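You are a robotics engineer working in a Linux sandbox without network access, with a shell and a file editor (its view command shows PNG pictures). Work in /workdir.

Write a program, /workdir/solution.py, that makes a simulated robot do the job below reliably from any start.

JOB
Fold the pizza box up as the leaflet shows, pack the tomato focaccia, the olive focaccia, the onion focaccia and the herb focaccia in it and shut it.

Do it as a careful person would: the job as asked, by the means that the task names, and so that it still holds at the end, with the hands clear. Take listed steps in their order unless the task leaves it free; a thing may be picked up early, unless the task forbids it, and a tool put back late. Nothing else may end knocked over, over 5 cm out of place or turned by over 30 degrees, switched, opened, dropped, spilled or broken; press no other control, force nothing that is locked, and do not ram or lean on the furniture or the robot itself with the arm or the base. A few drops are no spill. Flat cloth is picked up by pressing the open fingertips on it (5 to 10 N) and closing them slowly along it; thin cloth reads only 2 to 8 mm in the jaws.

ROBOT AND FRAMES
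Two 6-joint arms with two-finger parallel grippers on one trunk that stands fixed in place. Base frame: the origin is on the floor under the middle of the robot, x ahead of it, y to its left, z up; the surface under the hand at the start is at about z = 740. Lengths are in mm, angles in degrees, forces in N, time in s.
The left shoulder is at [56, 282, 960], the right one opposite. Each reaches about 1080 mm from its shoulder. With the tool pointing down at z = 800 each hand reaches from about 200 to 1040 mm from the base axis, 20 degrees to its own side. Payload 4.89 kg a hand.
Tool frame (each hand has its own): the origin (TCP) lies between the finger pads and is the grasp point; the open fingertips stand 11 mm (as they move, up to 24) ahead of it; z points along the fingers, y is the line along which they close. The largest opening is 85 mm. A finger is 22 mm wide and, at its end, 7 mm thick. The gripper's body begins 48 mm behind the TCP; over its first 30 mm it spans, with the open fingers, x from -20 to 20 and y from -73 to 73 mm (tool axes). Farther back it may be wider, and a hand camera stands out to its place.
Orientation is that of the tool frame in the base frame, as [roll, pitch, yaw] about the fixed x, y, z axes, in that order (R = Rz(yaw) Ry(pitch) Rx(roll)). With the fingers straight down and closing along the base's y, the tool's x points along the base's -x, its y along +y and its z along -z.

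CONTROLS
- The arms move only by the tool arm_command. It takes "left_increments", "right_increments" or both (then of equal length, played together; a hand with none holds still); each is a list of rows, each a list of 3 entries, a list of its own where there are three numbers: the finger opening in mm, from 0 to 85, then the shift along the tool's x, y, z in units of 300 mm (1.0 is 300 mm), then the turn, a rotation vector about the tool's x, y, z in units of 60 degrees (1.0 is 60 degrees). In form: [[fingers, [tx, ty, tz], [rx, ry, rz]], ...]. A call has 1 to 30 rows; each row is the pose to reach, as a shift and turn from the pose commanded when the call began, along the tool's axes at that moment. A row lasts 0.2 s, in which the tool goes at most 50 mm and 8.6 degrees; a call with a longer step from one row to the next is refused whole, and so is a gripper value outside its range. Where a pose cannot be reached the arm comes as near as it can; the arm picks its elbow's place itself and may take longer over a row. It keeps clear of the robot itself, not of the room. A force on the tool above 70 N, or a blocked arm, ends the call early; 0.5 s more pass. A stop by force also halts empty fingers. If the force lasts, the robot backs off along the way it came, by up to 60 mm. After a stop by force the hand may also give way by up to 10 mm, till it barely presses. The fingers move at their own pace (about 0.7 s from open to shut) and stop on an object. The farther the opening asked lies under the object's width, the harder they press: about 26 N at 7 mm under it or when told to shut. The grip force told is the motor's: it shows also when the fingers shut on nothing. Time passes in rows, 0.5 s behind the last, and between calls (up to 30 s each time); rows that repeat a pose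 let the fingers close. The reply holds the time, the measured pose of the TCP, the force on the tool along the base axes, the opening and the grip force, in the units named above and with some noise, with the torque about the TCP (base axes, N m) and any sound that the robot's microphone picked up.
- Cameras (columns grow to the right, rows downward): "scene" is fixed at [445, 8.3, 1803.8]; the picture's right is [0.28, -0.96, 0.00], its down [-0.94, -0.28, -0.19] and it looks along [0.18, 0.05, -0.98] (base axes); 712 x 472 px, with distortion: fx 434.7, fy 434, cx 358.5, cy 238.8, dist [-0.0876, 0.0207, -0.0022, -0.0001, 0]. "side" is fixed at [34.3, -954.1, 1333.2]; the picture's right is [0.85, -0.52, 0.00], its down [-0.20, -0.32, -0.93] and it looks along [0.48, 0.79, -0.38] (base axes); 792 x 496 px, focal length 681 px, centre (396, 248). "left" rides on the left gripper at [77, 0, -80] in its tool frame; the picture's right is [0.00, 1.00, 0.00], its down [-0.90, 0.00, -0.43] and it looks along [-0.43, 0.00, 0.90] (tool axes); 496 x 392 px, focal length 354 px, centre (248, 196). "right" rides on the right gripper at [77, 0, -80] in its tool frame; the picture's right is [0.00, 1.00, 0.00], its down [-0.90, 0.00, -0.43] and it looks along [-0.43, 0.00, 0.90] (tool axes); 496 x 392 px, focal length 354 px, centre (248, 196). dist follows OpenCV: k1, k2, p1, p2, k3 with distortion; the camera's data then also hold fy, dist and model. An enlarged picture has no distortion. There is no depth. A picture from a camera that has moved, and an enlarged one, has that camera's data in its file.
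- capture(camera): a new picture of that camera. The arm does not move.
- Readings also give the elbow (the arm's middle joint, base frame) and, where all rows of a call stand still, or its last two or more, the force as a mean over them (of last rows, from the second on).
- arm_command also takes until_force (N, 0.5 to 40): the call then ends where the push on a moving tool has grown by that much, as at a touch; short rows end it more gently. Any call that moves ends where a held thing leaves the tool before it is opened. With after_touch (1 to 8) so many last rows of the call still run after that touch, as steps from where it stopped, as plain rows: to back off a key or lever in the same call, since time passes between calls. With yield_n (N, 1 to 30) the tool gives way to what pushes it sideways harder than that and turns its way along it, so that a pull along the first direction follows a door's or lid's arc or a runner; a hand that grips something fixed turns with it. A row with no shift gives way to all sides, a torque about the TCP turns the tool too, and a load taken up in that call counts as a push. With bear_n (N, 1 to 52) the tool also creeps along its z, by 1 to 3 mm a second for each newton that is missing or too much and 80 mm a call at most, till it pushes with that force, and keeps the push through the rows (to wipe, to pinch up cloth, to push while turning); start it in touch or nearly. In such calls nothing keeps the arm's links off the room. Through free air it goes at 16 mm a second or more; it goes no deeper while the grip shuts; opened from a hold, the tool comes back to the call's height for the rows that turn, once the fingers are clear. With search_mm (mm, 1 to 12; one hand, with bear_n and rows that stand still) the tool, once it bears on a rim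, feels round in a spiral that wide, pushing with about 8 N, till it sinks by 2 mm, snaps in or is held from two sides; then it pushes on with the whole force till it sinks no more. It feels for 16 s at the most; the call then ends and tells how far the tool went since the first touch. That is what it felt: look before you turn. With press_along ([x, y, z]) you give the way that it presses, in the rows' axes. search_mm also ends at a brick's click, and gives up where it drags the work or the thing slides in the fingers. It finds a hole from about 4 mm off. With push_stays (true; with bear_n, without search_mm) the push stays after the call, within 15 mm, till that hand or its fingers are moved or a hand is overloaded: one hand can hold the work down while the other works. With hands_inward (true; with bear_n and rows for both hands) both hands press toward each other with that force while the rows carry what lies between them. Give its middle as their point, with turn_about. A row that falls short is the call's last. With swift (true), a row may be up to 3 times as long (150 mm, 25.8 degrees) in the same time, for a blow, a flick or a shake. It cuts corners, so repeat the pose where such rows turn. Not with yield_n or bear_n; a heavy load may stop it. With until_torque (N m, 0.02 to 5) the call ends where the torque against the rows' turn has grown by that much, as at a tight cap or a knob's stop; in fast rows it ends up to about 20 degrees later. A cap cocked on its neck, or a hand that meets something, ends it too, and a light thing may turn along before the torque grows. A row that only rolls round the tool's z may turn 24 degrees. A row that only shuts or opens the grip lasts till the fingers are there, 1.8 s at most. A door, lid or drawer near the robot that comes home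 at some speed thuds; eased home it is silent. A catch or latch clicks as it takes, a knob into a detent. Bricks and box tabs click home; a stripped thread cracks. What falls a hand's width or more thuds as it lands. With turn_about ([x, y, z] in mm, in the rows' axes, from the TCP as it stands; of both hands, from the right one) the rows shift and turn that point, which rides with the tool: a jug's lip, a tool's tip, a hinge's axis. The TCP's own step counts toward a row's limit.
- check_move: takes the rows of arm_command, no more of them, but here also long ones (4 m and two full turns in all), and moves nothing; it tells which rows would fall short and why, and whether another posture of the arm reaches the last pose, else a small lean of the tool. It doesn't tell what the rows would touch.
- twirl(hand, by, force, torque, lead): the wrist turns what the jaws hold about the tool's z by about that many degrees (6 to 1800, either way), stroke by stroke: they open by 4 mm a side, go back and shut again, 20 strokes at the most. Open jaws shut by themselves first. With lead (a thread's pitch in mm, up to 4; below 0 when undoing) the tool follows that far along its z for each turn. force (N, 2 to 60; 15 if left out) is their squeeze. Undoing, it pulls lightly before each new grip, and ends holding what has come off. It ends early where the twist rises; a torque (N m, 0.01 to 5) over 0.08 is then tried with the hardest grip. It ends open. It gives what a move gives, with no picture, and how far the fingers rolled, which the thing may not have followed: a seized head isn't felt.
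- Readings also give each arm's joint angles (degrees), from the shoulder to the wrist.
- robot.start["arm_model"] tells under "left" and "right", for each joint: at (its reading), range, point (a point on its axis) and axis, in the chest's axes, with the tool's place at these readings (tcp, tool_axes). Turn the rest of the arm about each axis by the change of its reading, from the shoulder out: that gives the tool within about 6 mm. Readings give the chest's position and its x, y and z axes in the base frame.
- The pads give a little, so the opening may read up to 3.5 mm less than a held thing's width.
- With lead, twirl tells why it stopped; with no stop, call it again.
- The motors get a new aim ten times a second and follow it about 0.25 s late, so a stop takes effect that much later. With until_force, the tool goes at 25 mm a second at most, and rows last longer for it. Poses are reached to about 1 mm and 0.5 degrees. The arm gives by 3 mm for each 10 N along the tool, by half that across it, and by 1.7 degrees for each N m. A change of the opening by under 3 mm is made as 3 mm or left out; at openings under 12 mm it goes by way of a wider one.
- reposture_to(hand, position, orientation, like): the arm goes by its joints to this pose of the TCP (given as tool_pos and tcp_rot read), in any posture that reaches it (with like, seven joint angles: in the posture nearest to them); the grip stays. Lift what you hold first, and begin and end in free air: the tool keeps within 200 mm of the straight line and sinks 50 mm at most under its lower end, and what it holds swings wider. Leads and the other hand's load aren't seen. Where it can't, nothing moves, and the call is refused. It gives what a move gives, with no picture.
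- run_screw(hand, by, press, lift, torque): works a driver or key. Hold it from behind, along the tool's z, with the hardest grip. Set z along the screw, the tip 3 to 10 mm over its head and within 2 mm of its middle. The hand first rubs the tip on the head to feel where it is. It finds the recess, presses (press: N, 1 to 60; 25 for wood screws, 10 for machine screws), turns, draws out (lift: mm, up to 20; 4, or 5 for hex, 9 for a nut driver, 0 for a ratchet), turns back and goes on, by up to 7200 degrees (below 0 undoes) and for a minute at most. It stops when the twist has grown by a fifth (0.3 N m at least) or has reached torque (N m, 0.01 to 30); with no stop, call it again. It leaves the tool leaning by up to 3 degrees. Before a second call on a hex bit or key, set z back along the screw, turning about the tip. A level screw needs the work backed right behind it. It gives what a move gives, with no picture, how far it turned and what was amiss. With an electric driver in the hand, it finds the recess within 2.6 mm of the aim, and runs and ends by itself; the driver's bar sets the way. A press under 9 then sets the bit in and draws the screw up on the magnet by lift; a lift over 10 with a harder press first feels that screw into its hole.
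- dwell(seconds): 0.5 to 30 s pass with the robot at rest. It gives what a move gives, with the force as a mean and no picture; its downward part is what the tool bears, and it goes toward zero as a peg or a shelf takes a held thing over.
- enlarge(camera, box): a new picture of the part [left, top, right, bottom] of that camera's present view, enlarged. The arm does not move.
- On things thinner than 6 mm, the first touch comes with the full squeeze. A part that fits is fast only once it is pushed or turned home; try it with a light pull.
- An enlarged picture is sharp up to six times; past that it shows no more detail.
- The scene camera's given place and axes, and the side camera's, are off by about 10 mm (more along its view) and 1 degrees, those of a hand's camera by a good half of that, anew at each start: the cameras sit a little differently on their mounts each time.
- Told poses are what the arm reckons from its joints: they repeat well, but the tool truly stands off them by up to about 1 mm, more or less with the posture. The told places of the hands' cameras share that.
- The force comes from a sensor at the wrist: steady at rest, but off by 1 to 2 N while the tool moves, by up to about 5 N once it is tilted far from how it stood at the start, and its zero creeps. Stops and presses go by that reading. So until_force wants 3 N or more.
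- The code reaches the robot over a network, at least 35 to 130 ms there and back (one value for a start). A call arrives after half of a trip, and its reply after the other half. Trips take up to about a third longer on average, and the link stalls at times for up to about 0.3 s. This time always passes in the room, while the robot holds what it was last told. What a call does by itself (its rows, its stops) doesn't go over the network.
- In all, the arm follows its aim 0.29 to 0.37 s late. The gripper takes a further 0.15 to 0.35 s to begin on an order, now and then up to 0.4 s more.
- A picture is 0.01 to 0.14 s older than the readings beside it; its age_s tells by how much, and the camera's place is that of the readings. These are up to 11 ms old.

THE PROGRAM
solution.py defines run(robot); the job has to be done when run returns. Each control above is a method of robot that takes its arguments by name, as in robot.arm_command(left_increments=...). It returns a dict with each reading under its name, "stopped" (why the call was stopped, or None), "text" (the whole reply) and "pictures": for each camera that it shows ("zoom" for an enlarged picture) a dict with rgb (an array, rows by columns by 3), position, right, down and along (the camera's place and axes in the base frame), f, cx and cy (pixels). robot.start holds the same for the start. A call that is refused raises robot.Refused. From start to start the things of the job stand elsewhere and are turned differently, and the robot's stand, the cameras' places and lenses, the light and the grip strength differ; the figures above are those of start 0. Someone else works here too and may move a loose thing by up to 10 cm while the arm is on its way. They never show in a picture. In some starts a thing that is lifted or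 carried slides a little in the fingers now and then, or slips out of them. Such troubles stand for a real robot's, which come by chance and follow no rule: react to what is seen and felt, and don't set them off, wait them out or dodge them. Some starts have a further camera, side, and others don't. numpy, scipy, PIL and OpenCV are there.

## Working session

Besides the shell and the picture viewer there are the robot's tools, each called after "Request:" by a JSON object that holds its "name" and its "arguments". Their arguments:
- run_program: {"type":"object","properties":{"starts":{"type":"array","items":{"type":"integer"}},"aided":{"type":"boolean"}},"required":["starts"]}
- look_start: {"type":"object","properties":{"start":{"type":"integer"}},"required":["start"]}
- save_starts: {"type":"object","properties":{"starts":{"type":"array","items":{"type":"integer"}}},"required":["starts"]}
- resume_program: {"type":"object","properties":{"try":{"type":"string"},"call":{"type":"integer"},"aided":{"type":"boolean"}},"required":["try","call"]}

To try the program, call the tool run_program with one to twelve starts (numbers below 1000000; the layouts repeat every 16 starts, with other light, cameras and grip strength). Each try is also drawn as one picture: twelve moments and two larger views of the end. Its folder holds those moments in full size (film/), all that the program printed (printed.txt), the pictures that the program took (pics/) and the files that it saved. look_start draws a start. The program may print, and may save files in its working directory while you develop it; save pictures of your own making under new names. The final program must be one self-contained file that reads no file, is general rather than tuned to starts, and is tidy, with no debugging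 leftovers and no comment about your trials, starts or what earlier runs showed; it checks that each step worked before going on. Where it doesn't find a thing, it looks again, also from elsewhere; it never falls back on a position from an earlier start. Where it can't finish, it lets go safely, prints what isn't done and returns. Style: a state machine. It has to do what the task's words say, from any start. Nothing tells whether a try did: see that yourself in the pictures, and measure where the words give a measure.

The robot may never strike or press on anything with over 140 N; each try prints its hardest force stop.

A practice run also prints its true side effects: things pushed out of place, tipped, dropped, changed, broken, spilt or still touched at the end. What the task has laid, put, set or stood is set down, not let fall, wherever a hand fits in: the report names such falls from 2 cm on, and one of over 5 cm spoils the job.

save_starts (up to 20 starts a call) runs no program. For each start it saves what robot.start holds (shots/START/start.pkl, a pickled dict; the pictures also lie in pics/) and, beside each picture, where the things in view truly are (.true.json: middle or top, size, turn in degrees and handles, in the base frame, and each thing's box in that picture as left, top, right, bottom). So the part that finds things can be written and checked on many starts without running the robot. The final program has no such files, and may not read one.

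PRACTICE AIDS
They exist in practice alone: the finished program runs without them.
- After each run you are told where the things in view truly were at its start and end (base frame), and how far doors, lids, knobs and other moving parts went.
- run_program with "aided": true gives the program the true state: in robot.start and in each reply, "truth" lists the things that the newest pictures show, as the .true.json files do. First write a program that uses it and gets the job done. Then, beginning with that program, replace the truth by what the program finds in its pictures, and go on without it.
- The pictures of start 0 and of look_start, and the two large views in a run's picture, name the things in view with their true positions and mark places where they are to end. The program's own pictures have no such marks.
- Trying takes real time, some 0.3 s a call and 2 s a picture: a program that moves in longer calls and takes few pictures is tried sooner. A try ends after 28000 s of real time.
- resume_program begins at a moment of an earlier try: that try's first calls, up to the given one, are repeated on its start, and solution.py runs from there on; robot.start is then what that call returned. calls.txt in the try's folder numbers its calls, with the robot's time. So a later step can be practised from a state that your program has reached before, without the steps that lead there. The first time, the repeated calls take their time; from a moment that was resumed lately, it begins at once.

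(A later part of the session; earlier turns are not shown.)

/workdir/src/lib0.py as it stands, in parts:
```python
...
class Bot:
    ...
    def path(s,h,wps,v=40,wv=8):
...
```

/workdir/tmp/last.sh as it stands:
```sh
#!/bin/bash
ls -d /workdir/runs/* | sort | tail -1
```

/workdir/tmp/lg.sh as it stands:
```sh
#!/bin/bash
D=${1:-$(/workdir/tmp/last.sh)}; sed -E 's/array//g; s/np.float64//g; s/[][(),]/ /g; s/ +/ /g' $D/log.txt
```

Request:
{"name": "run_program", "arguments": {"starts": [0], "aided": true}}

```text
start 0: the program ran to its end; ended at 675 s after 117 calls; force stops 0; side effects: pizza carton is still touched; picture: runs/016_start0/film.png
truly, at the start (base frame, mm): pizza box middle [623.0, 130.0, 741.0], turned -4.0 degrees; tomato focaccia middle [816.0, -169.0, 760.0], turned 113.0 degrees; pizza box inside top [624.0, 132.0, 743.0], turned -4.0 degrees; olive focaccia middle [744.0, -205.0, 760.0], turned 107.0 degrees; onion focaccia middle [666.0, -225.0, 760.0], turned 113.0 degrees; herb focaccia middle [594.0, -261.0, 760.0], turned 107.0 degrees; pizza box right back ear middle [746.0, 243.0, 741.0], turned to 0.0 degrees (shut 90.0, open 0.0); pizza box back wall middle [631.0, 251.0, 741.0], turned to -0.0 degrees (shut 90.0, open 0.0); pizza box right lid wing middle [744.0, 362.0, 741.0], turned to 0.0 degrees (shut 90.0, open 0.0); pizza box lid middle [638.0, 366.0, 741.0], turned to 0.0 degrees (shut 90.0, open 0.0); pizza box right side middle [739.0, 123.0, 741.0], turned to 0.0 degrees (shut 90.0, open 0.0); pizza box left back ear middle [516.0, 257.0, 741.0], turned to 0.0 degrees (shut 90.0, open 0.0); pizza box left lid wing middle [533.0, 376.0, 741.0], turned to 0.0 degrees (shut 90.0, open 0.0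); pizza box lid flap middle [645.0, 477.0, 741.0], turned to 0.0 degrees (shut 90.0, open 0.0); pizza box left side middle [508.0, 137.0, 741.0], turned to 0.0 degrees (shut 90.0, open 0.0); pizza box right front ear middle [731.0, 1.0, 741.0], turned to -0.0 degrees (shut 90.0, open 0.0)
truly, at the end (base frame, mm): pizza box middle [587.0, 131.0, 741.0], turned -1.0 degrees; tomato focaccia middle [816.0, -169.0, 760.0], turned 113.0 degrees; pizza box inside top [587.0, 132.0, 743.0], turned -1.0 degrees; olive focaccia middle [744.0, -205.0, 760.0], turned 107.0 degrees; onion focaccia middle [666.0, -225.0, 760.0], turned 113.0 degrees; herb focaccia middle [594.0, -261.0, 760.0], turned 107.0 degrees; pizza box right side middle [683.0, 129.0, 765.0], turned to 80.2 degrees (shut 90.0, open 0.0); pizza box front wall middle [585.0, 10.0, 741.0], turned to 0.0 degrees (shut 90.0, open 0.0); pizza box left side middle [471.0, 132.0, 742.0], turned to 0.0 degrees (shut 90.0, open 0.0); pizza box right back ear middle [685.0, 250.0, 765.0], turned to -1.2 degrees (shut 90.0, open 0.0); pizza box wall top middle [585.0, -17.0, 742.0], turned to -0.0 degrees (shut 90.0, open 0.0); pizza box left front ear middle [470.0, 10.0, 742.0], turned to -0.0 degrees (shut 90.0, open 0.0); pizza box inner wall middle [585.0, -44.0, 742.0], turned to -0.0 degrees (shut 90.0, open 0.0); pizza box right front ear middle [682.0, 7.0, 765.0], turned to -1.2 degrees (shut 90.0, open 0.0); pizza box back wall middle [589.0, 252.0, 741.0], turned to 0.0 degrees (shut 90.0, open 0.0); pizza box left back ear middle [473.0, 253.0, 742.0], turned to 0.0 degrees (shut 90.0, open 0.0)
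truly, parts that move: pizza box right back ear turns from 90 (shut) to 0 (open) degrees: 0 at the start, -1.2 to 0.1 on the way, -1.2 at the end; pizza box back wall turns from 90 (shut) to 0 (open) degrees: -0 at the start, -0 to -0 on the way, 0 at the end; pizza box right lid wing turns from 90 (shut) to 0 (open) degrees: 0 at the start, 0 to 0 on the way, 0 at the end; pizza box lid turns from 90 (shut) to 0 (open) degrees: 0 at the start, 0 to 0 on the way, 0 at the end; pizza box right side turns from 90 (shut) to 0 (open) degrees: 0 at the start, 0 to 134.8 on the way, 80.2 at the end; pizza box left back ear turns from 90 (shut) to 0 (open) degrees: 0 at the start, 0 to 0 on the way, 0 at the end; pizza box left lid wing turns from 90 (shut) to 0 (open) degrees: 0 at the start, 0 to 0 on the way, 0 at the end; pizza box lid flap turns from 90 (shut) to 0 (open) degrees: 0 at the start, 0 to 0 on the way, 0 at the end
```

```bash
cd /workdir; tmp/lg.sh
```

```text
#18 edge -0.3 1. -0.6 | fS=1 | L 150.7 26. 0.9 F 18.5 -0.3 -0.6 | box 0. 0. 0.0
#21 pried | fS=41 | L 138.8 26.3 31.5 F 15.3 1.7 4.7 | box 0. 0. 0.0
#24 released | fS=17 | L 152.3 24.4 14.6 F 0.1 -0.5 0.1 | box 0. 0. 0.0
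#27 over 100 | fS=101 | L 96.2 24.4 38.8 F 4.3 -1.3 0.8 | box 0. 0. 0.0
#30 free | fS=66 | L 123.5 24.7 32.7 F 0.2 0.2 -0.2 | box 0. 0. 0.0
#33 free | fS=50 | L 144.7 25.2 45.4 F -0.4 -0.1 -0.6 | box 0. 0. 0.0
#36 at 133 | fS=134 | L 77.5 24.8 29.4 F 4.7 -0.6 1.5 | box 0. 0. 0.0
#38 held 0 | | L 77.5 24.8 29.4 F 4.7 -0.6 1.5 | box 0. 0. 0.0
#42 free | fS=70 | L 144.6 24.6 45.3 F -0.5 -0.3 -0.6 | box 0. 0. 0.0
#45 at 133 | fS=134 | L 77.6 25. 29.3 F 3.7 0.4 2.1 | box 0. 0. 0.0
#47 held 10 | | L 77.6 25. 29.3 F 3.7 0.4 2.1 | box 0. 0. 0.0
#51 free | fS=80 | L 145.1 24.7 45.2 F -0.6 -0.3 -0.1 | box 0. 0. 0.0
#54 at 133 | fS=134 | L 77.2 25. 29.2 F 4.4 -0. 1.6 | box 0. 0. 0.0
#56 held 30 | fB=-1 fF=-1 | L 77.2 25. 29.2 F 4.4 -0. 1.6 | box 1. 1. 0.0
#60 free | fS=80 | L 145. 25.4 44.8 F -0.7 -0.1 -0.5 | box 1. 1. 0.0
#63 at 133 | fS=135 | L 77.4 25.1 29.1 F 5.1 0.4 1.7 | box 1. 1. 0.0
#65 held 60 | | L 77.4 25.1 29.1 F 5.1 0.4 1.7 | box 1. 1. 0.0
#69 free | fS=80 | L 145.4 25.4 45.2 F -0.3 0.3 0. | box 1. 1. 0.0
#72 at 133 | fS=135 | L 77.8 25.3 29.2 F 4.1 -0.3 1.4 | box 1. 1. 0.0
#74 held 120 | | L 77.8 25.3 29.2 F 4.1 -0.3 1.4 | box 1. 1. 0.0
#78 free | fS=80 | L 145.4 25.2 45.2 F -0.9 0.5 -0.5 | box 1. 1. 0.0
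#81 at 133 | fS=135 | L 77.4 25.2 29.1 F 5. -0.3 2.2 | box 1. 1. 0.0
#83 held 240 | | L 77.4 25.2 29.1 F 5. -0.3 2.2 | box 1. 1. 0.6
#87 free | fS=80 | L 144.8 24.9 44.8 F -0.5 -0.2 -0.8 | box 1. 1. 0.6
#89 later | | L 144.8 24.9 44.8 F -0.5 -0.2 -0.8 | box 1. 1. 0.6
#91 later | | L 144.8 24.9 44.8 F -0.5 -0.2 -0.8 | box 1. 1. 0.6
#93 later | | L 144.8 24.9 44.8 F -0.5 -0.2 -0.8 | box 1. 1. 0.6
#95 later | | L 144.8 24.9 44.8 F -0.5 -0.2 -0.8 | box 1. 1. 0.6
```

```bash
cd /workdir && cat build.sh && cat src/a_head.py src/b_motion.py
```

```text
#!/bin/bash
cd /workdir; cat src/a_head.py src/b_motion.py $(ls src/c_*.py 2>/dev/null) src/d_job.py "$@" > solution.py; python3 -m py_compile solution.py
"""Fold a pizza box from its flat blank, pack four pieces of focaccia and shut it.

Lengths are in mm and angles in degrees. The box frame has its origin on the table under
the middle of the box's base, X away from the robot, Y toward the lid and Z up.
"""
import cv2
import numpy as np
from scipy import ndimage
from scipy.optimize import least_squares
from scipy.spatial.transform import Rotation

LEFT, RIGHT = "left", "right"
EX, EY, EZ = np.eye(3)


class Trouble(Exception):
    """A step could not be done."""


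def vec(*values):
    return np.array(values, float)


def turn(axis, degrees):
    return Rotation.from_rotvec(np.asarray(axis, float) * degrees, degrees=True).as_matrix()


def sin(degrees):
    return np.sin(np.radians(degrees))


def cos(degrees):
    return np.cos(np.radians(degrees))


def wrap(degrees, period=360.0):
    return (degrees + period / 2) % period - period / 2


def heading(v):
    return float(np.degrees(np.arctan2(v[1], v[0])))


def norm(v):
    return float(np.linalg.norm(v))


class Frame:
    """An upright frame in the robot's base frame."""

    def __init__(self, origin, yaw):
        self.origin, self.yaw = np.array(origin, float), float(yaw)
        self.axes = turn(EZ, yaw)

    def world(self, points):
        return np.asarray(points, float) @ self.axes.T + self.origin

    def local(self, points):
        return (np.asarray(points, float) - self.origin) @ self.axes


# ---------------------------------------------------------------------------- hands and arms

DOWN = np.diag([-1.0, 1.0, -1.0])
TIP = 24.0                  # the shut fingertips stand this far ahead of the TCP
TIP_HALF = vec(11.0, 6.5)   # half the cross-section of the shut fingertips
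GIVE = vec(0.15, 0.15, 0.3)  # mm that the arm gives per newton, along the tool's axes
ROW_MM, ROW_DEG, ROWS = 45.0, 8.0, 30


def attitude(spin=0.0, lean=0.0, toward=0.0):
    """Fingers down, the hand turned by spin (at 0 its camera faces the robot), then leant
    so that the fingers point toward the given heading."""
    return turn(vec(sin(toward), -cos(toward), 0), lean) @ turn(EZ, spin) @ DOWN


def split_attitude(rot):
    """The rotation vector of the lean, and the spin."""
    axis = np.cross(-EZ, rot[:, 2])
    lean = axis / max(norm(axis), 1e-9) * np.degrees(np.arctan2(norm(axis), -rot[2, 2]))
    return lean, heading((turn(lean, -1) @ rot @ DOWN)[:, 0])


def tip_reach(width):
    """How far the fingertips stand ahead of the TCP at this opening."""
    return TIP - 57.15 * (1 - np.sqrt(1 - ((width / 2 - 5) / 57.15) ** 2)) + 0.2


class Arm:
    """One arm: its kinematics, its last readings and the pose last commanded."""

    def __init__(self, side, start):
        self.side = side
        model = start["arm_model"][side]
        chest, axes = vec(*start["chest position"]), np.array(start["chest axes"], float)
        used = [i for i, (low, high) in enumerate(model["range"]) if high > low]
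        self.used = used
        self.zero = np.array(model["at"], float)[used]
        self.limits = np.array(model["range"], float)[used]
        self.points = np.array(model["point"], float)[used] @ axes + chest
        self.axes = np.array(model["axis"], float)[used] @ axes
        self.tcp = vec(*model["tcp"]) @ axes + chest
        self.tool = Rotation.from_matrix((np.array(model["tool_axes"], float) @ axes).T).as_matrix()
        self.read(start)
        self.aim_pos, self.aim_rot = self.pos, self.rot
        self.aim_width = float(np.clip(self.width, 0, 85))
        self.bias = np.zeros(3)
        self.holding = False

    def read(self, reply):
        s = self.side
        self.pos = vec(*reply[s + "_tool_pos"])
        self.rot = Rotation.from_euler("xyz", reply[s + "_tcp_rot"], degrees=True).as_matrix()
        self.raw_force = vec(*reply[s + "_ft_force"])
        self.width = float(reply[s + "_width"])
        self.grip = float(reply[s + "_gripper_force"])
        self.joints = np.array(reply[s + "_joint angles"], float)[self.used]

    @property
    def force(self):
        return self.raw_force - self.bias

    @property
    def tip(self):
        return self.pos + TIP * self.rot[:, 2]

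    def tare(self):
        self.bias = self.raw_force

    def chain(self, joints):
        """The joints' points and axes and the tool's pose at these joint angles."""
        rot, shift, points, axes = np.eye(3), np.zeros(3), [], []
        for point, axis, angle in zip(self.points, self.axes, joints - self.zero):
            points.append(rot @ point + shift)
            axes.append(rot @ axis)
            step = cv2.Rodrigues(axis * np.radians(angle))[0]
            rot, shift = rot @ step, rot @ (point - step @ point) + shift
        return np.array(points), np.array(axes), rot @ self.tcp + shift, rot @ self.tool

    def solve(self, pos, rot, joints=None):
        """Joint angles for a pose in the arm's usual posture, or None if it is out of reach."""
        if joints is None:
            joints = self.zero.copy()
            out = heading(pos - self.points[0]) - heading(self.tcp - self.points[0])
            joints[0] += out * self.axes[0, 2]
            spun = self.spin(pos, rot) - self.spin(self.tcp, self.tool) - out
            joints[5] += spun * np.sign(self.axes[5, 2])
        for _ in range(40):
            points, axes, at, facing = self.chain(joints)
            miss = np.r_[pos - at, 200 * cv2.Rodrigues(rot @ facing.T)[0].ravel()]
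            if norm(miss) < 0.2:
                return joints
            jacobian = np.vstack([np.cross(axes, at - points).T, 200 * axes.T])
            step = np.degrees(np.linalg.solve(jacobian.T @ jacobian + 30 * np.eye(6), jacobian.T @ miss))
            joints = joints + step * min(1.0, 20 / np.abs(step).max())
        return None

    def slack(self, pos, rot):
        """Degrees left to the nearest joint limit (a straight elbow is one); below 0: out of reach."""
        joints = self.solve(pos, rot)
        if joints is None:
            return -1.0
        room = np.minimum(joints - self.limits[:, 0], self.limits[:, 1] - joints)
        room[2] -= 12
        return float(room.min())

    def spin(self, pos, rot):
        """The hand's spin, counted so that the last joint stays inside its range."""
        wrist = pos - 242 * rot[:, 2] - self.points[0]
        inward = 1 if self.side == LEFT else -1
        middle = heading(wrist) + inward * np.degrees(np.arcsin(min(1, 133 / norm(wrist[:2]))))
        return middle + wrap(split_attitude(rot)[1] - middle)

    def rows(self, waypoints, step=ROW_MM):
        """Poses, one a row, from the present aim through waypoints (position, rotation, opening)."""
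        pos, rot, poses = self.aim_pos, self.aim_rot, []
        for end_pos, end_rot, width in waypoints:
            lean, end_lean = split_attitude(rot)[0], split_attitude(end_rot)[0]
            spin, end_spin = self.spin(pos, rot), self.spin(end_pos, end_rot)
            turning = np.hypot(norm(end_lean - lean), end_spin - spin) * 1.08
            count = max(1, int(np.ceil(max(norm(end_pos - pos) / step, turning / ROW_DEG))))
            for f in np.arange(1, count + 1) / count:
                facing = turn(lean + f * (end_lean - lean), 1) @ turn(EZ, spin + f * (end_spin - spin)) @ DOWN
                poses.append((pos + f * (end_pos - pos), facing, width))
            pos, rot = end_pos, end_rot
        return poses

    def stay(self, count, width=None):
        return [(self.aim_pos, self.aim_rot, self.aim_width if width is None else width)] * count

    def increments(self, poses):
        back = self.aim_rot.T
        return [[float(width), (back @ (pos - self.aim_pos) / 300).tolist(),
                 (Rotation.from_matrix(back @ rot).as_rotvec(degrees=True) / 60).tolist()]
                for pos, rot, width in poses]

    def track(self, goal):
        """Updates the aim after a call; goal is None where the robot changed the aim itself."""
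        felt = self.force if norm(self.force) > 2.5 else np.zeros(3)
        seen = self.pos - self.rot @ (GIVE * (self.rot.T @ felt))
        if goal is None:
            self.aim_pos, self.aim_rot = seen, self.rot
        elif felt.any():
            self.aim_pos, self.aim_rot = goal
        else:
            off = seen - goal[0]
            twist = Rotation.from_matrix(self.rot @ goal[1].T).as_rotvec(degrees=True)
            self.aim_pos = goal[0] + off * (1.0 if norm(off) > 2 else 0.35)
            self.aim_rot = turn(twist, 1.0 if norm(twist) > 1 else 0.35) @ goal[1]


class Body:
    """The robot's controls in base-frame terms."""

    def __init__(self, robot):
        self.robot = robot
        self.left, self.right = Arm(LEFT, robot.start), Arm(RIGHT, robot.start)
        self.reply = robot.start

    def note(self, reply):
        self.reply = reply
        self.left.read(reply)
        self.right.read(reply)
        return reply

    def play(self, paths, **options):
        """Plays rows of poses, given per arm. Returns why it was stopped, or None."""
        length = max(map(len, paths.values()))
        for first in range(0, length, ROWS):
            parts = {arm: (poses + poses[-1:] * length)[first:min(first + ROWS, length)]
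                     for arm, poses in paths.items()}
            rows = {arm.side + "_increments": arm.increments(poses) for arm, poses in parts.items()}
            stopped = self.note(self.robot.arm_command(**rows, **options))["stopped"]
            for arm, poses in parts.items():
                arm.aim_width = poses[-1][2]
                arm.track(None if stopped or "bear_n" in options else poses[-1][:2])
                arm.holding = bool(options.get("push_stays"))
            if stopped:
                return stopped
        return None

    def move(self, arm, *waypoints, step=ROW_MM):
        """Goes through the waypoints; a stop by force is a trouble."""
        left_over = list(waypoints)
        for _ in range(4):
            stopped = self.play({arm: arm.rows(left_over, step)})
            if not stopped:
                return
            if "left the tool" not in stopped:
                raise Trouble(f"the {arm.side} hand was stopped: {stopped}")
            nearest = int(np.argmin([norm(pos - arm.pos) for pos, _, _ in left_over]))
            left_over = left_over[nearest:]
        raise Trouble(f"the {arm.side} hand was stopped again and again")

    def set_width(self, arm, width):
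        if abs(width - arm.aim_width) > 0.1:
            self.play({arm: arm.stay(4, width)})

    def bear(self, arm, force, direction, poses, **options):
        """Plays rows while the hand presses along a base-frame direction."""
        along = (arm.aim_rot.T @ direction).tolist()
        return self.play({arm: poses}, bear_n=float(force), press_along=along, **options)

    def press(self, arm, force, direction, **options):
        """Creeps along a direction till the hand pushes with that force. Tells whether it does."""
        for _ in range(3):
            self.bear(arm, force, direction, arm.stay(8), **options)
            if -arm.force @ direction > 0.7 * force:
                return True
        return False

    def look(self, camera, box=None):
        if box is None:
            return self.robot.capture(camera=camera)["pictures"][camera]
        return self.robot.enlarge(camera=camera, box=[int(v) for v in box])["pictures"]["zoom"]
```

```bash
cd /workdir && cat src/d_job.py && echo ------- && cat src/dev.py && echo ------- && cat src/x.py && cat tmp/lg.sh tmp/last.sh tmp/mont.py && ls runs
```

```text
# ---------------------------------------------------------------------------- the job

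CARD = 3.0
HOLD_N, EDGE_N = 45.0, 20.0
CLEAR = 130.0


class Crease:
    """A panel's hinge in the box frame: a point of it, the way the flat panel runs from it,
    the way it starts to fold, and the panel's width."""

    def __init__(self, name, point, out, width, up=EZ):
        self.name, self.point, self.out, self.width, self.up = name, vec(*point), out, width, up

    def along(self, angle):
        return self.out * cos(angle) + self.up * sin(angle)

    def back(self, angle):
        """The normal of the face that is pushed."""
        return self.out * sin(angle) - self.up * cos(angle)


def touching(point, normal, rot):
    """Where the middle of the fingertips is when their end touches a face at that point."""
    local = rot.T @ normal
    lead = np.clip(local[:2] / 0.05, -1, 1) * TIP_HALF
    return point + rot[:, :2] @ lead


class Job:
    def __init__(self, robot):
        self.body = Body(robot)
        self.left, self.right = self.body.left, self.body.right
        self.box = None

    def pose(self, tip, rot, width=0.0):
        """The waypoint for the fingertips at a place and in an attitude of the box frame."""
        rot = self.box.axes @ rot
        return self.box.world(tip) - tip_reach(width) * rot[:, 2], rot, width

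    def tip(self, arm):
        return self.box.local(arm.pos + tip_reach(arm.aim_width) * arm.rot[:, 2])

    def rise(self, arm, height=CLEAR):
        lift = max(0.0, height - self.tip(arm)[2])
        if lift > 1:
            self.body.move(arm, (arm.aim_pos + lift * EZ, arm.aim_rot, arm.aim_width))
        arm.holding = False

    def approach(self, arm, tip, rot, width=0.0, height=CLEAR):
        """Goes over everything to a place above the given one, then down to it."""
        self.rise(arm, height)
        self.body.move(arm, self.pose(vec(tip[0], tip[1], max(height, tip[2])), rot, width))
        self.body.move(arm, self.pose(tip, rot, width), step=25)
        arm.tare()

    def hold(self, arm, spot, rot, force=HOLD_N):
        """Pins the card to the table with one hand."""
        self.approach(arm, vec(*spot, CARD + 9), rot)
        if not self.body.press(arm, force, -EZ, push_stays=True):
            raise Trouble("the holding hand found nothing to press on")

    def slide(self, arm, goal, spot):
        """Drags the card by two fingertips pressed on it till the box frame lies at goal."""
        rot = attitude(0, 15, 0)
        self.approach(arm, vec(*spot, CARD + 9), rot, 85.0)
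        if not self.body.press(arm, 12, -EZ):
            raise Trouble("the dragging hand found nothing to press on")
        spun = goal.axes @ self.box.axes.T
        end = goal.world(self.box.local(arm.aim_pos)), spun @ arm.aim_rot, 85.0
        self.body.bear(arm, 12, -EZ, arm.rows([end], 10))
        self.box = goal
        self.rise(arm, 60)

    def pry(self, arm, crease, rot, angle=36.0):
        """Presses on a flat panel's cut edge and lets the friction carry it up."""
        out = self.box.axes @ crease.out
        edge = touching(crease.point + crease.out * crease.width, crease.out, rot)
        start = vec(*(edge + 6 * crease.out)[:2], -8.0 if crease.out[0] < 0 else -1.5)
        self.approach(arm, vec(*start[:2], 8), rot, height=70)
        self.body.move(arm, self.pose(start, rot), step=5)
        if not self.body.press(arm, EDGE_N, -out):
            return False
        dbg(self, 'edge', self.tip(arm) - edge)
        arc = [(arm.aim_pos + self.box.axes @ (crease.along(a) - crease.out) * crease.width - 1.5 * out, arm.aim_rot, 0.0)
               for a in np.linspace(0, angle, 7)[1:]]
        self.body.play({arm: arc})
        dbg(self, 'pried')
        lifted = arm.force @ out > 4
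        self.body.move(arm, self.pose(start + EZ * 0.6 * self.tip(arm)[2], rot), step=10)
        return lifted

    def sweep_pose(self, crease, angle, rot, depth=11.0, give=3.0):
        """The pose in which an upright finger has pushed a panel to that angle."""
        if angle < 90:
            point = crease.point + crease.along(angle) * crease.width + crease.back(angle) * CARD / 2
            tip = touching(point, crease.out, rot) - crease.out * give - EZ * depth
            tip[2] = max(tip[2], 1.5)
        else:
            point = crease.point + crease.along(angle) * (crease.width - depth) + crease.back(angle) * (CARD / 2 - give)
            tip = touching(point, crease.back(angle), rot)
        return self.pose(tip, rot)

    def raise_panel(self, arm, crease, rot, angle):
        if not self.pry(arm, crease, rot):
            raise Trouble("no lift")
        dbg(self, 'released')
        low = self.tip(arm) * vec(1, 1, 0) + 1.5 * EZ
        self.body.move(arm, self.pose(low, rot),
                       *[self.sweep_pose(crease, a, rot) for a in np.r_[20:angle:8, angle]], step=8)
        dbg(self, 'over', angle)
        self.body.move(arm, *[self.sweep_pose(crease, a, rot) for a in (angle - 12, angle - 26, angle - 38)], step=8)
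        dbg(self, 'free')

    def ear_pose(self, crease, angle, rot, give=0.7):
        point = crease.point + crease.along(angle) * 42 + crease.back(angle) * (CARD / 2 - give)
        return self.pose(touching(point, crease.back(angle), rot), rot)

    def fold_ear(self, arm, sx, sy, angle):
        crease = Crease("ear", (91.5 * sx, 93.2 * sy, 22), sy * EY, 56, up=-sx * EX)
        rot = attitude(0, 28, -90 * sy)
        start = touching(crease.point + crease.out * 36 + 12 * sx * EX, sx * EX, rot)
        self.approach(arm, start, rot, height=75)
        self.body.move(arm, *[self.ear_pose(crease, a, rot) for a in np.r_[0:angle:10, angle]], step=10)
        dbg(self, 'ear over', angle)
        self.body.move(arm, *[self.ear_pose(crease, a, rot) for a in (angle - 15, angle - 35)], step=10)
        dbg(self, 'ear free')

    def fold_sides(self):
        self.hold(self.right, (0, 0), attitude(0, 35, 90))
        for sx in (-1, 1):
            self.raise_panel(self.left, Crease("side", (91.5 * sx, 25, 1.5), sx * EX, 48.5), attitude(), 107)

    def fold_ears(self):
        for sx in (1, -1):
            self.fold_ear(self.left, sx, 1, 105)
        self.rise(self.left)
        self.rise(self.right)
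        self.body.move(self.right, self.pose(vec(0, -150, CLEAR), attitude(0, 28, 90)))
        self.hold(self.left, (0, 5), attitude(0, 35, -90))
        for sx in (-1, 1):
            self.fold_ear(self.right, sx, -1, 105)

    def fold_front(self):
        arm, rot = self.right, attitude(90)
        whole = Crease("front", (0, -96.5, 1.5), -EY, 102)
        if not self.pry(arm, whole, rot, 30):
            raise Trouble("no lift")
        dbg(self, 'released')
        low = self.tip(arm) * vec(1, 1, 0) + 1.5 * EZ
        self.body.move(arm, self.pose(low, rot),
                       *[self.sweep_pose(whole, a, rot, depth=8 + a * 0.12) for a in np.r_[10:91:8]], step=12)
        dbg(self, 'up')
        inner = Crease("inner", (0, -93, 51), EZ, 47, up=EY)
        for angles in ([10, 20, 30], [40, 50, 60], [70, 80, 90], [100, 110, 120], [130, 140, 150], [160, 170, 180], [190]):
            way = []
            for a in angles:
                point = inner.point + inner.along(a) * 36 + inner.back(a) * (5 - 3)
                way.append(self.pose(touching(point, inner.back(a), rot), rot))
            self.body.move(arm, *way, step=10)
            dbg(self, 'roll', a, shot=True)
        self.body.move(arm, self.pose(vec(0, -45, 25), rot), self.pose(vec(0, -45, 80), rot), step=10)
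        dbg(self, 'rolled', shot=True)


-------
from PIL import Image
import pickle
np.set_printoptions(precision=1,suppress=True,linewidth=200)
LOG=open('log.txt','w')
def log(*a): print(*a,file=LOG,flush=True)
TRUTH={}
SHOT=[0]
class Spy:
    def __init__(s,r): s.r=r; s.start=r.start; s.n=0; s.Refused=r.Refused; s.take(r.start)
    def take(s,r):
        for t in r.get('truth',[]) or []: TRUTH[t['name']]=t
        for l in r.get('text','').split('\n'):
            if any(k in l for k in('sound','click','thud','heard','crack','short','microph')): log('   TEXT',l[:200])
        if r.get('stopped'): log('   STOP',r['stopped'][:110])
    def __getattr__(s,n):
        f=getattr(s.r,n)
        def g(*a,**k):
            r=f(*a,**k); s.n+=1; s.take(r); return r
        return g
ABBR={'left side':'nS','right side':'fS','left back ear':'nB','right back ear':'fB','left front ear':'nF','right front ear':'fF','front wall':'FW','wall top':'WT','inner wall':'IW','left lid wing':'nW','right lid wing':'fW','lid flap':'FL','back wall':'BW','lid':'LID'}
SEEN={}
def true_box():
    b=TRUTH['pizza box']; c=np.array(b['centre']); ys=[]
    for n,t in TRUTH.items():
        if n in('pizza box back wall','pizza box front wall','pizza box left side','pizza box right side'):
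            ys.append(wrap(heading(t['axis'])-b['yaw'],90))
    ys=[y for y in ys if abs(y)<1]
    return Frame((c[0],c[1],740),b['yaw']+(np.mean(ys) if ys else 0))
def zoom_on(job,cam,centre,half):
    p=job.body.robot.start['pictures'].get(cam) or CAMS[cam]
    d=centre-np.array(p['position']); z=d@p['along']
    u=p['cx']+p['f']*(d@p['right'])/z; v=p['cy']+p['f']*(d@p['down'])/z; r=half*p['f']/z
    H,W=p['rgb'].shape[:2]
    return job.body.look(cam,[max(0,u-r*1.5),max(0,v-r),min(W,u+r*1.5),min(H,v+r)])
CAMS={}
FOCUS=[vec(0,-60,40),110]
def dbg(job,*a,shot=False):
    for c in('side','scene'):
        if c not in CAMS: CAMS[c]=job.body.look(c)
    n=job.body.robot.n
    if shot:
        p=zoom_on(job,'side',job.box.world(FOCUS[0]),FOCUS[1]); Image.fromarray(p['rgb']).save(f'shot{SHOT[0]:02d}.png'); SHOT[0]+=1
    job.body.look('side'); job.body.look('scene')
    ch={}
    for k,t in TRUTH.items():
        if 'now' in t:
            k=ABBR[k[10:]]
            if abs(t['now']-SEEN.get(k,0))>0.6: ch[k]=SEEN[k]=t['now']
    tb=true_box()
    s=' '.join(f'{k}={v:.0f}' for k,v in ch.items())
    hs=[]
    for arm in(job.left,job.right):
        if not arm.holding and job.tip(arm)[2]<125: hs+=[arm.side[0].upper(),job.tip(arm),'F',arm.force@job.box.axes]
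    log(f'#{n}',*a,'|',s,'|',*hs,'| box',job.box.local(tb.origin)[:2],round(tb.yaw-job.box.yaw,1),*(['shot',SHOT[0]-1] if shot else []))
def dev_job(robot):
    job=Job(Spy(robot)); job.body.look('scene'); job.body.look('side'); job.box=true_box(); return job
-------
def run(robot):
    job=dev_job(robot); b=job.body; arm=job.left
    try:
        job.slide(job.left,Frame((478+105,130,740),0),(0,60)); job.box=true_box()
        job.rise(job.left); job.body.move(job.left,job.pose(vec(-100,100,130),attitude()))
        job.hold(job.right,(-20,-20),attitude(0,35,90))
        cr=Crease("side",(91.5,25,1.5),EX,48.5); rot=attitude()
        job.raise_panel(arm,cr,rot,100)
        def free():
            b.move(arm,job.pose(vec(145,25,45),rot),step=15); dbg(job,'  free')
        def to(a):
            b.move(arm,job.pose(vec(145,25,25),rot),*[job.sweep_pose(cr,x,rot) for x in np.r_[60:a:10,a]],step=12); dbg(job,'at',a)
        def back(a):
            b.move(arm,*[job.sweep_pose(cr,x,rot) for x in np.r_[a:50:-15]],step=12); free()
        free()
        for T in(0,10,30,60,120,240):
            to(133)
            for i in range(0,T,30): robot.dwell(seconds=min(T,30))
            dbg(job,'held',T); back(133)
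        for i in range(4): robot.dwell(seconds=30); dbg(job,'  later')
    except Trouble as e: log('TROUBLE',e)
#!/bin/bash
D=${1:-$(/workdir/tmp/last.sh)}; sed -E 's/array//g; s/np.float64//g; s/[][(),]/ /g; s/ +/ /g' $D/log.txt
#!/bin/bash
ls -d /workdir/runs/* | sort | tail -1
import sys
from PIL import Image
def mont(files,cols,out,scale=1.0):
    ims=[Image.open(f).convert('RGB') for f in files]
    w=int(max(i.width for i in ims)*scale);h=int(max(i.height for i in ims)*scale)
    rows=(len(ims)+cols-1)//cols
    M=Image.new('RGB',(w*cols,h*rows))
    for k,i in enumerate(ims):
        M.paste(i.resize((int(i.width*scale),int(i.height*scale)),Image.LANCZOS),((k%cols)*w,(k//cols)*h))
    M.save(out)
if __name__=='__main__':
    mont(sys.argv[4:],int(sys.argv[1]),sys.argv[3],float(sys.argv[2]))
002_start0
003_start0
004_start0
005_start0
006_start0
007_start0
008_start0
009_start0
010_start0
011_start0
012_start6
013_start0
014_start0
015_start0
016_start0
```

View /workdir/start0/pics/000_scene.png

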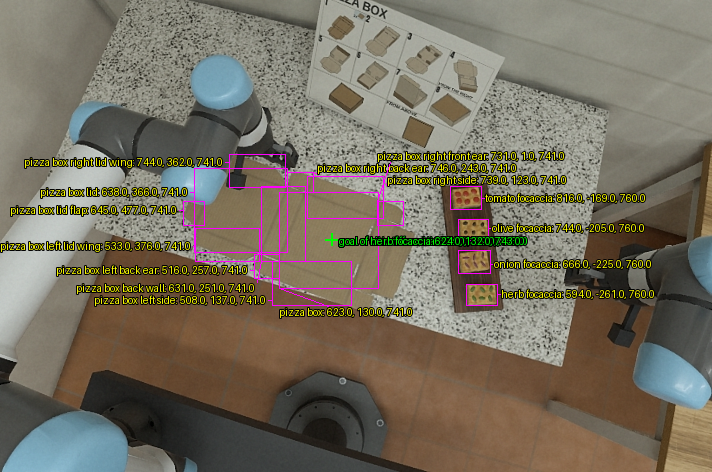

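View /workdir/start0/pics/000_side.png

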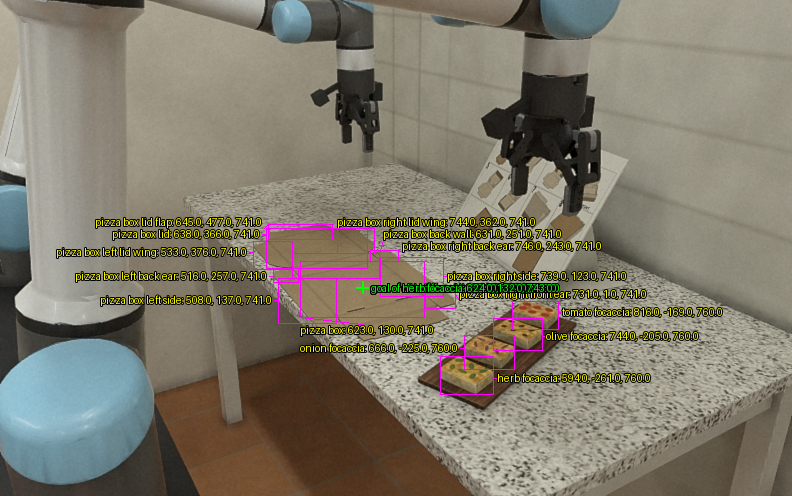

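```bash
cd /workdir && ls tmp runs/016_start0 && cat tmp/coll.py tmp/rect.py && python3 - <<'E'
import json
d=json.load(open('shots/0/pics/000_side.true.json')) if __import__('os').path.exists('shots/0/pics/000_side.true.json') else None
print(json.dumps(d)[:3500] if d else __import__('os').listdir('shots/0/pics'))
E
```

```text
runs/016_start0:
calls.txt
film
film.png
log.txt
pics
printed.txt
solution.py

tmp:
a.png
b.png
coll.py
last.sh
lg.sh
m1.png
m2.png
m3.png
mont.py
rect.py
import sys,pickle;sys.path.insert(0,'/workdir')
exec(open('/workdir/src/a_head.py').read()+open('/workdir/src/b_motion.py').read())
np.set_printoptions(precision=1,suppress=True,linewidth=200)
st=pickle.load(open('/workdir/shots/0/start.pkl','rb'))
L,Rr=Arm('left',st),Arm('right',st)
def seg(a,b,r,n=5): return [(*(np.array(a,float)+(np.array(b,float)-a)*f),r) for f in np.linspace(0,1,n)]
def hand(w=0):
    S=[];f=w/85;t=tip_reach(w)
    for s in(1,-1):
        for x in(-6,6):
            S+=seg((x,s*(w/2+4),t-5),(x,s*(w/2+7),t-40),5.5)
            S+=seg((x*1.3,s*(w/2+22),t-48),(x*1.5,s*(53+13*f),-63-24*f),9.5)
            S+=seg((x*1.5,s*(53+13*f),-63-24*f),(x*1.5,s*25,-85),10,3)
    S+=seg((0,-20,-75),(0,20,-75),24,3)+seg((0,0,-125),(0,0,-190),40)
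    S+=seg((-43,0,-93),(-43,0,-110),17,2)+[(82,0,-95,19)]+seg((40,0,-122),(70,0,-105),6,3)
    return np.array(S)
def spheres(arm,pos,rot,w=0):
    q=arm.solve(pos,rot)
    H=hand(w);H[:,:3]=H[:,:3]@rot.T+pos
    if q is None: return H,None
    P,A,_,_=arm.chain(q)
    c=pos-242*rot[:,2]
    S=seg(c+25*rot[:,2],c-25*rot[:,2],42,3)+seg(c,P[4],40,4)+seg(P[4]-25*A[4],P[4]+25*A[4],42,3)+seg(P[4],P[3],42,4)+seg(P[3],P[2],45,10)
    return np.vstack([H,S]),q
def dist(A,B): return (np.linalg.norm(A[:,None,:3]-B[None,:,:3],axis=2)-A[:,None,3]-B[None,:,3]).min()
def tp(F,p,R,w=0): R=F.axes@R; return F.world(p)-tip_reach(w)*R[:,2],R
if __name__=='__main__':
    for s,arm in(('left',L),('right',Rr)):
        print(arm.solve(vec(*st[s+'_tool_pos']),DOWN),st[s+'_joint angles'])
    print(L.solve(vec(677.9,367.1,1000.3),Rotation.from_euler('xyz',[-179.6,-24.8,176.4],degrees=True).as_matrix()),[-6.1,32.8,65.4,73.7,93.7,-8.9])
    for c in [(590,100),(750,100),(750,250)]:
        F=Frame((*c,740),0)
        for name,HR in dict(side35=attitude(0,35,90),side35b=attitude(-30,35,60),up30=attitude(-90,30,90),dn30=attitude(90,30,90)).items():
            A,q=spheres(Rr,*tp(F,(0,0,3),HR))
            o=[]
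            for p in [(-151,20,0),(-90,20,38),(151,20,0),(90,20,38),(-50,90,12),(50,90,12)]:
                B,q2=spheres(L,*tp(F,p,attitude()))
                o.append((round(dist(A,B)),round(L.slack(*tp(F,p,attitude())))))
            print(c,name,round(Rr.slack(*tp(F,(0,0,3),HR))),o)
import numpy as np,cv2,pickle
from PIL import Image
from scipy.spatial.transform import Rotation as Rot
def proj(p,X):
    d=X-np.array(p['position']); x=d@np.array(p['right']);y=d@np.array(p['down']);z=d@np.array(p['along'])
    x=x/z;y=y/z
    if 'dist' in p and p['dist'] is not None:
        k1,k2,p1,p2,k3=p['dist'];r2=x*x+y*y;f=1+k1*r2+k2*r2**2+k3*r2**3
        x,y=x*f+2*p1*x*y+p2*(r2+2*x*x),y*f+p1*(r2+2*y*y)+2*p2*x*y
    return np.stack([p['cx']+p['f']*x,p['cy']+p.get('fy',p['f'])*y],-1)
def rect(p,c,yaw,xr,yr,s,z=743):
    B=Rot.from_euler('z',yaw,degrees=True).as_matrix()
    Y,X=np.meshgrid(np.arange(yr[1],yr[0],-1/s),np.arange(xr[1],xr[0],-1/s))
    W=np.stack([X,Y,0*X],-1)@B.T+[c[0],c[1],z]
    uv=proj(p,W).astype(np.float32)-0.5
    return cv2.remap(p['rgb'],uv[...,0],uv[...,1],cv2.INTER_CUBIC)
{"time_s": 0.0, "things": [{"name": "pizza box", "centre": [623.0, 130.0, 741.0], "size": [183.0, 193.0, 3.0], "yaw": -4.0, "tilt": 0, "foot_top_z": [740.0, 743.0], "box": [300, 261, 424, 317]}, {"name": "tomato focaccia", "centre": [816.0, -169.0, 760.0], "size": [68.0, 48.0, 21.0], "yaw": 113.0, "tilt": 0, "foot_top_z": [750.0, 771.0], "box": [512, 301, 558, 329]}, {"name": "pizza box inside", "top": [624.0, 132.0, 743.0], "size": [156.0, 156.0], "yaw": -4.0}, {"name": "olive focaccia", "centre": [744.0, -205.0, 760.0], "size": [68.0, 48.0, 21.0], "yaw": 107.0, "tilt": 0, "foot_top_z": [750.0, 771.0], "box": [493, 318, 542, 350]}, {"name": "onion focaccia", "centre": [666.0, -225.0, 760.0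], "size": [68.0, 48.0, 21.0], "yaw": 113.0, "tilt": 0, "foot_top_z": [750.0, 771.0], "box": [464, 335, 514, 369]}, {"name": "herb focaccia", "centre": [594.0, -261.0, 760.0], "size": [68.0, 48.0, 21.0], "yaw": 107.0, "tilt": 0, "foot_top_z": [750.0, 771.0], "box": [440, 356, 493, 394]}, {"name": "pizza box right back ear", "centre": [746.0, 243.0, 741.0], "handles": [[743.0, 263.0, 741.0]], "moves": "turns", "axis": [1.0, -0.06, 0.0], "pivot": [745.0, 216.0, 741.0], "now": 0.0, "shut_open": [90.0, 0.0], "box": [370, 250, 398, 261]}, {"name": "pizza box back wall", "centre": [631.0, 251.0, 741.0], "moves": "turns", "axis": [1.0, -0.06, 0.0], "pivot": [630.0, 226.0, 741.0], "now": -0.0, "shut_open": [90.0, 0.0], "box": [292, 253, 379, 278]}, {"name": "pizza box right lid wing", "centre": [744.0, 362.0, 741.0], "handles": [[758.0, 372.0, 741.0]], "moves": "turns", "axis": [-0.06, -1.0, 0.0], "pivot": [725.0, 360.0, 741.0], "now": 0.0, "shut_open": [90.0, 0.0], "box": [337, 228, 374, 253]}, {"name": "pizza box lid", "centre": [638.0, 366.0, 741.0], "moves": "turns", "axis": [1.0, -0.06, 0.0], "pivot": [633.0, 274.0, 741.0], "now": 0.0, "shut_open": [90.0, 0.0], "box": [266, 228, 367, 268]}, {"name": "pizza box right side", "centre": [739.0, 123.0, 741.0], "moves": "turns", "axis": [-0.06, -1.0, 0.0], "pivot": [715.0, 124.0, 741.0], "now": 0.0, "shut_open": [90.0, 0.0], "box": [380, 257, 443, 296]}, {"name": "pizza box left back ear", "centre": [516.0, 257.0, 741.0], "handles": [[527.0, 277.0, 741.0]], "moves": "turns", "axis": [1.0, -0.06, 0.0], "pivot": [513.0, 230.0, 741.0], "now": 0.0, "shut_open": [90.0, 0.0], "box": [273, 268, 298, 282]}, {"name": "pizza box left lid wing", "centre": [533.0, 376.0, 741.0], "handles": [[520.0, 387.0, 741.0]], "moves": "turns", "axis": [0.06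, 1.0, 0.0], "pivot": [552.0, 371.0, 741.0], "now": 0.0, "shut_open": [90.0, 0.0], "box": [253, 241, 292, 269]}, {"name": "pizza box lid flap", "centre": [645.0, 477.0, 741.0], "handles": [[646.0, 489.0, 741.0]], "moves": "turns", "axis": [1.0, -0.06, 0.0], "pivot": [644.0, 457.0, 741.0], "now": 0.0, "shut_open": [90.0, 0.0], "box": [268, 224, 332, 239]}, {"name": "pizza box left side", "centre": [508.0, 137.0, 741.0], "moves": "turns", "axis": [0.06, 1.0, 0.0], "pivot": [532.0, 136.0, 741.0], "now": 0.0, "shut_open": [90.0, 0.0], "box": [278, 278, 336, 323]}, {"name": "pizza box right front ear", "centre": [731.0, 1.0, 741.0], "handles": [[725.0, -22.0, 741.0]], "moves": "turns", "axis": [-1.0, 0.06, 0.0], "pivot": [734.0, 30.0, 741.0], "now": -0.0, "shut_open": [90.0, 0.0], "box": [425, 290, 455, 308]}]}
```

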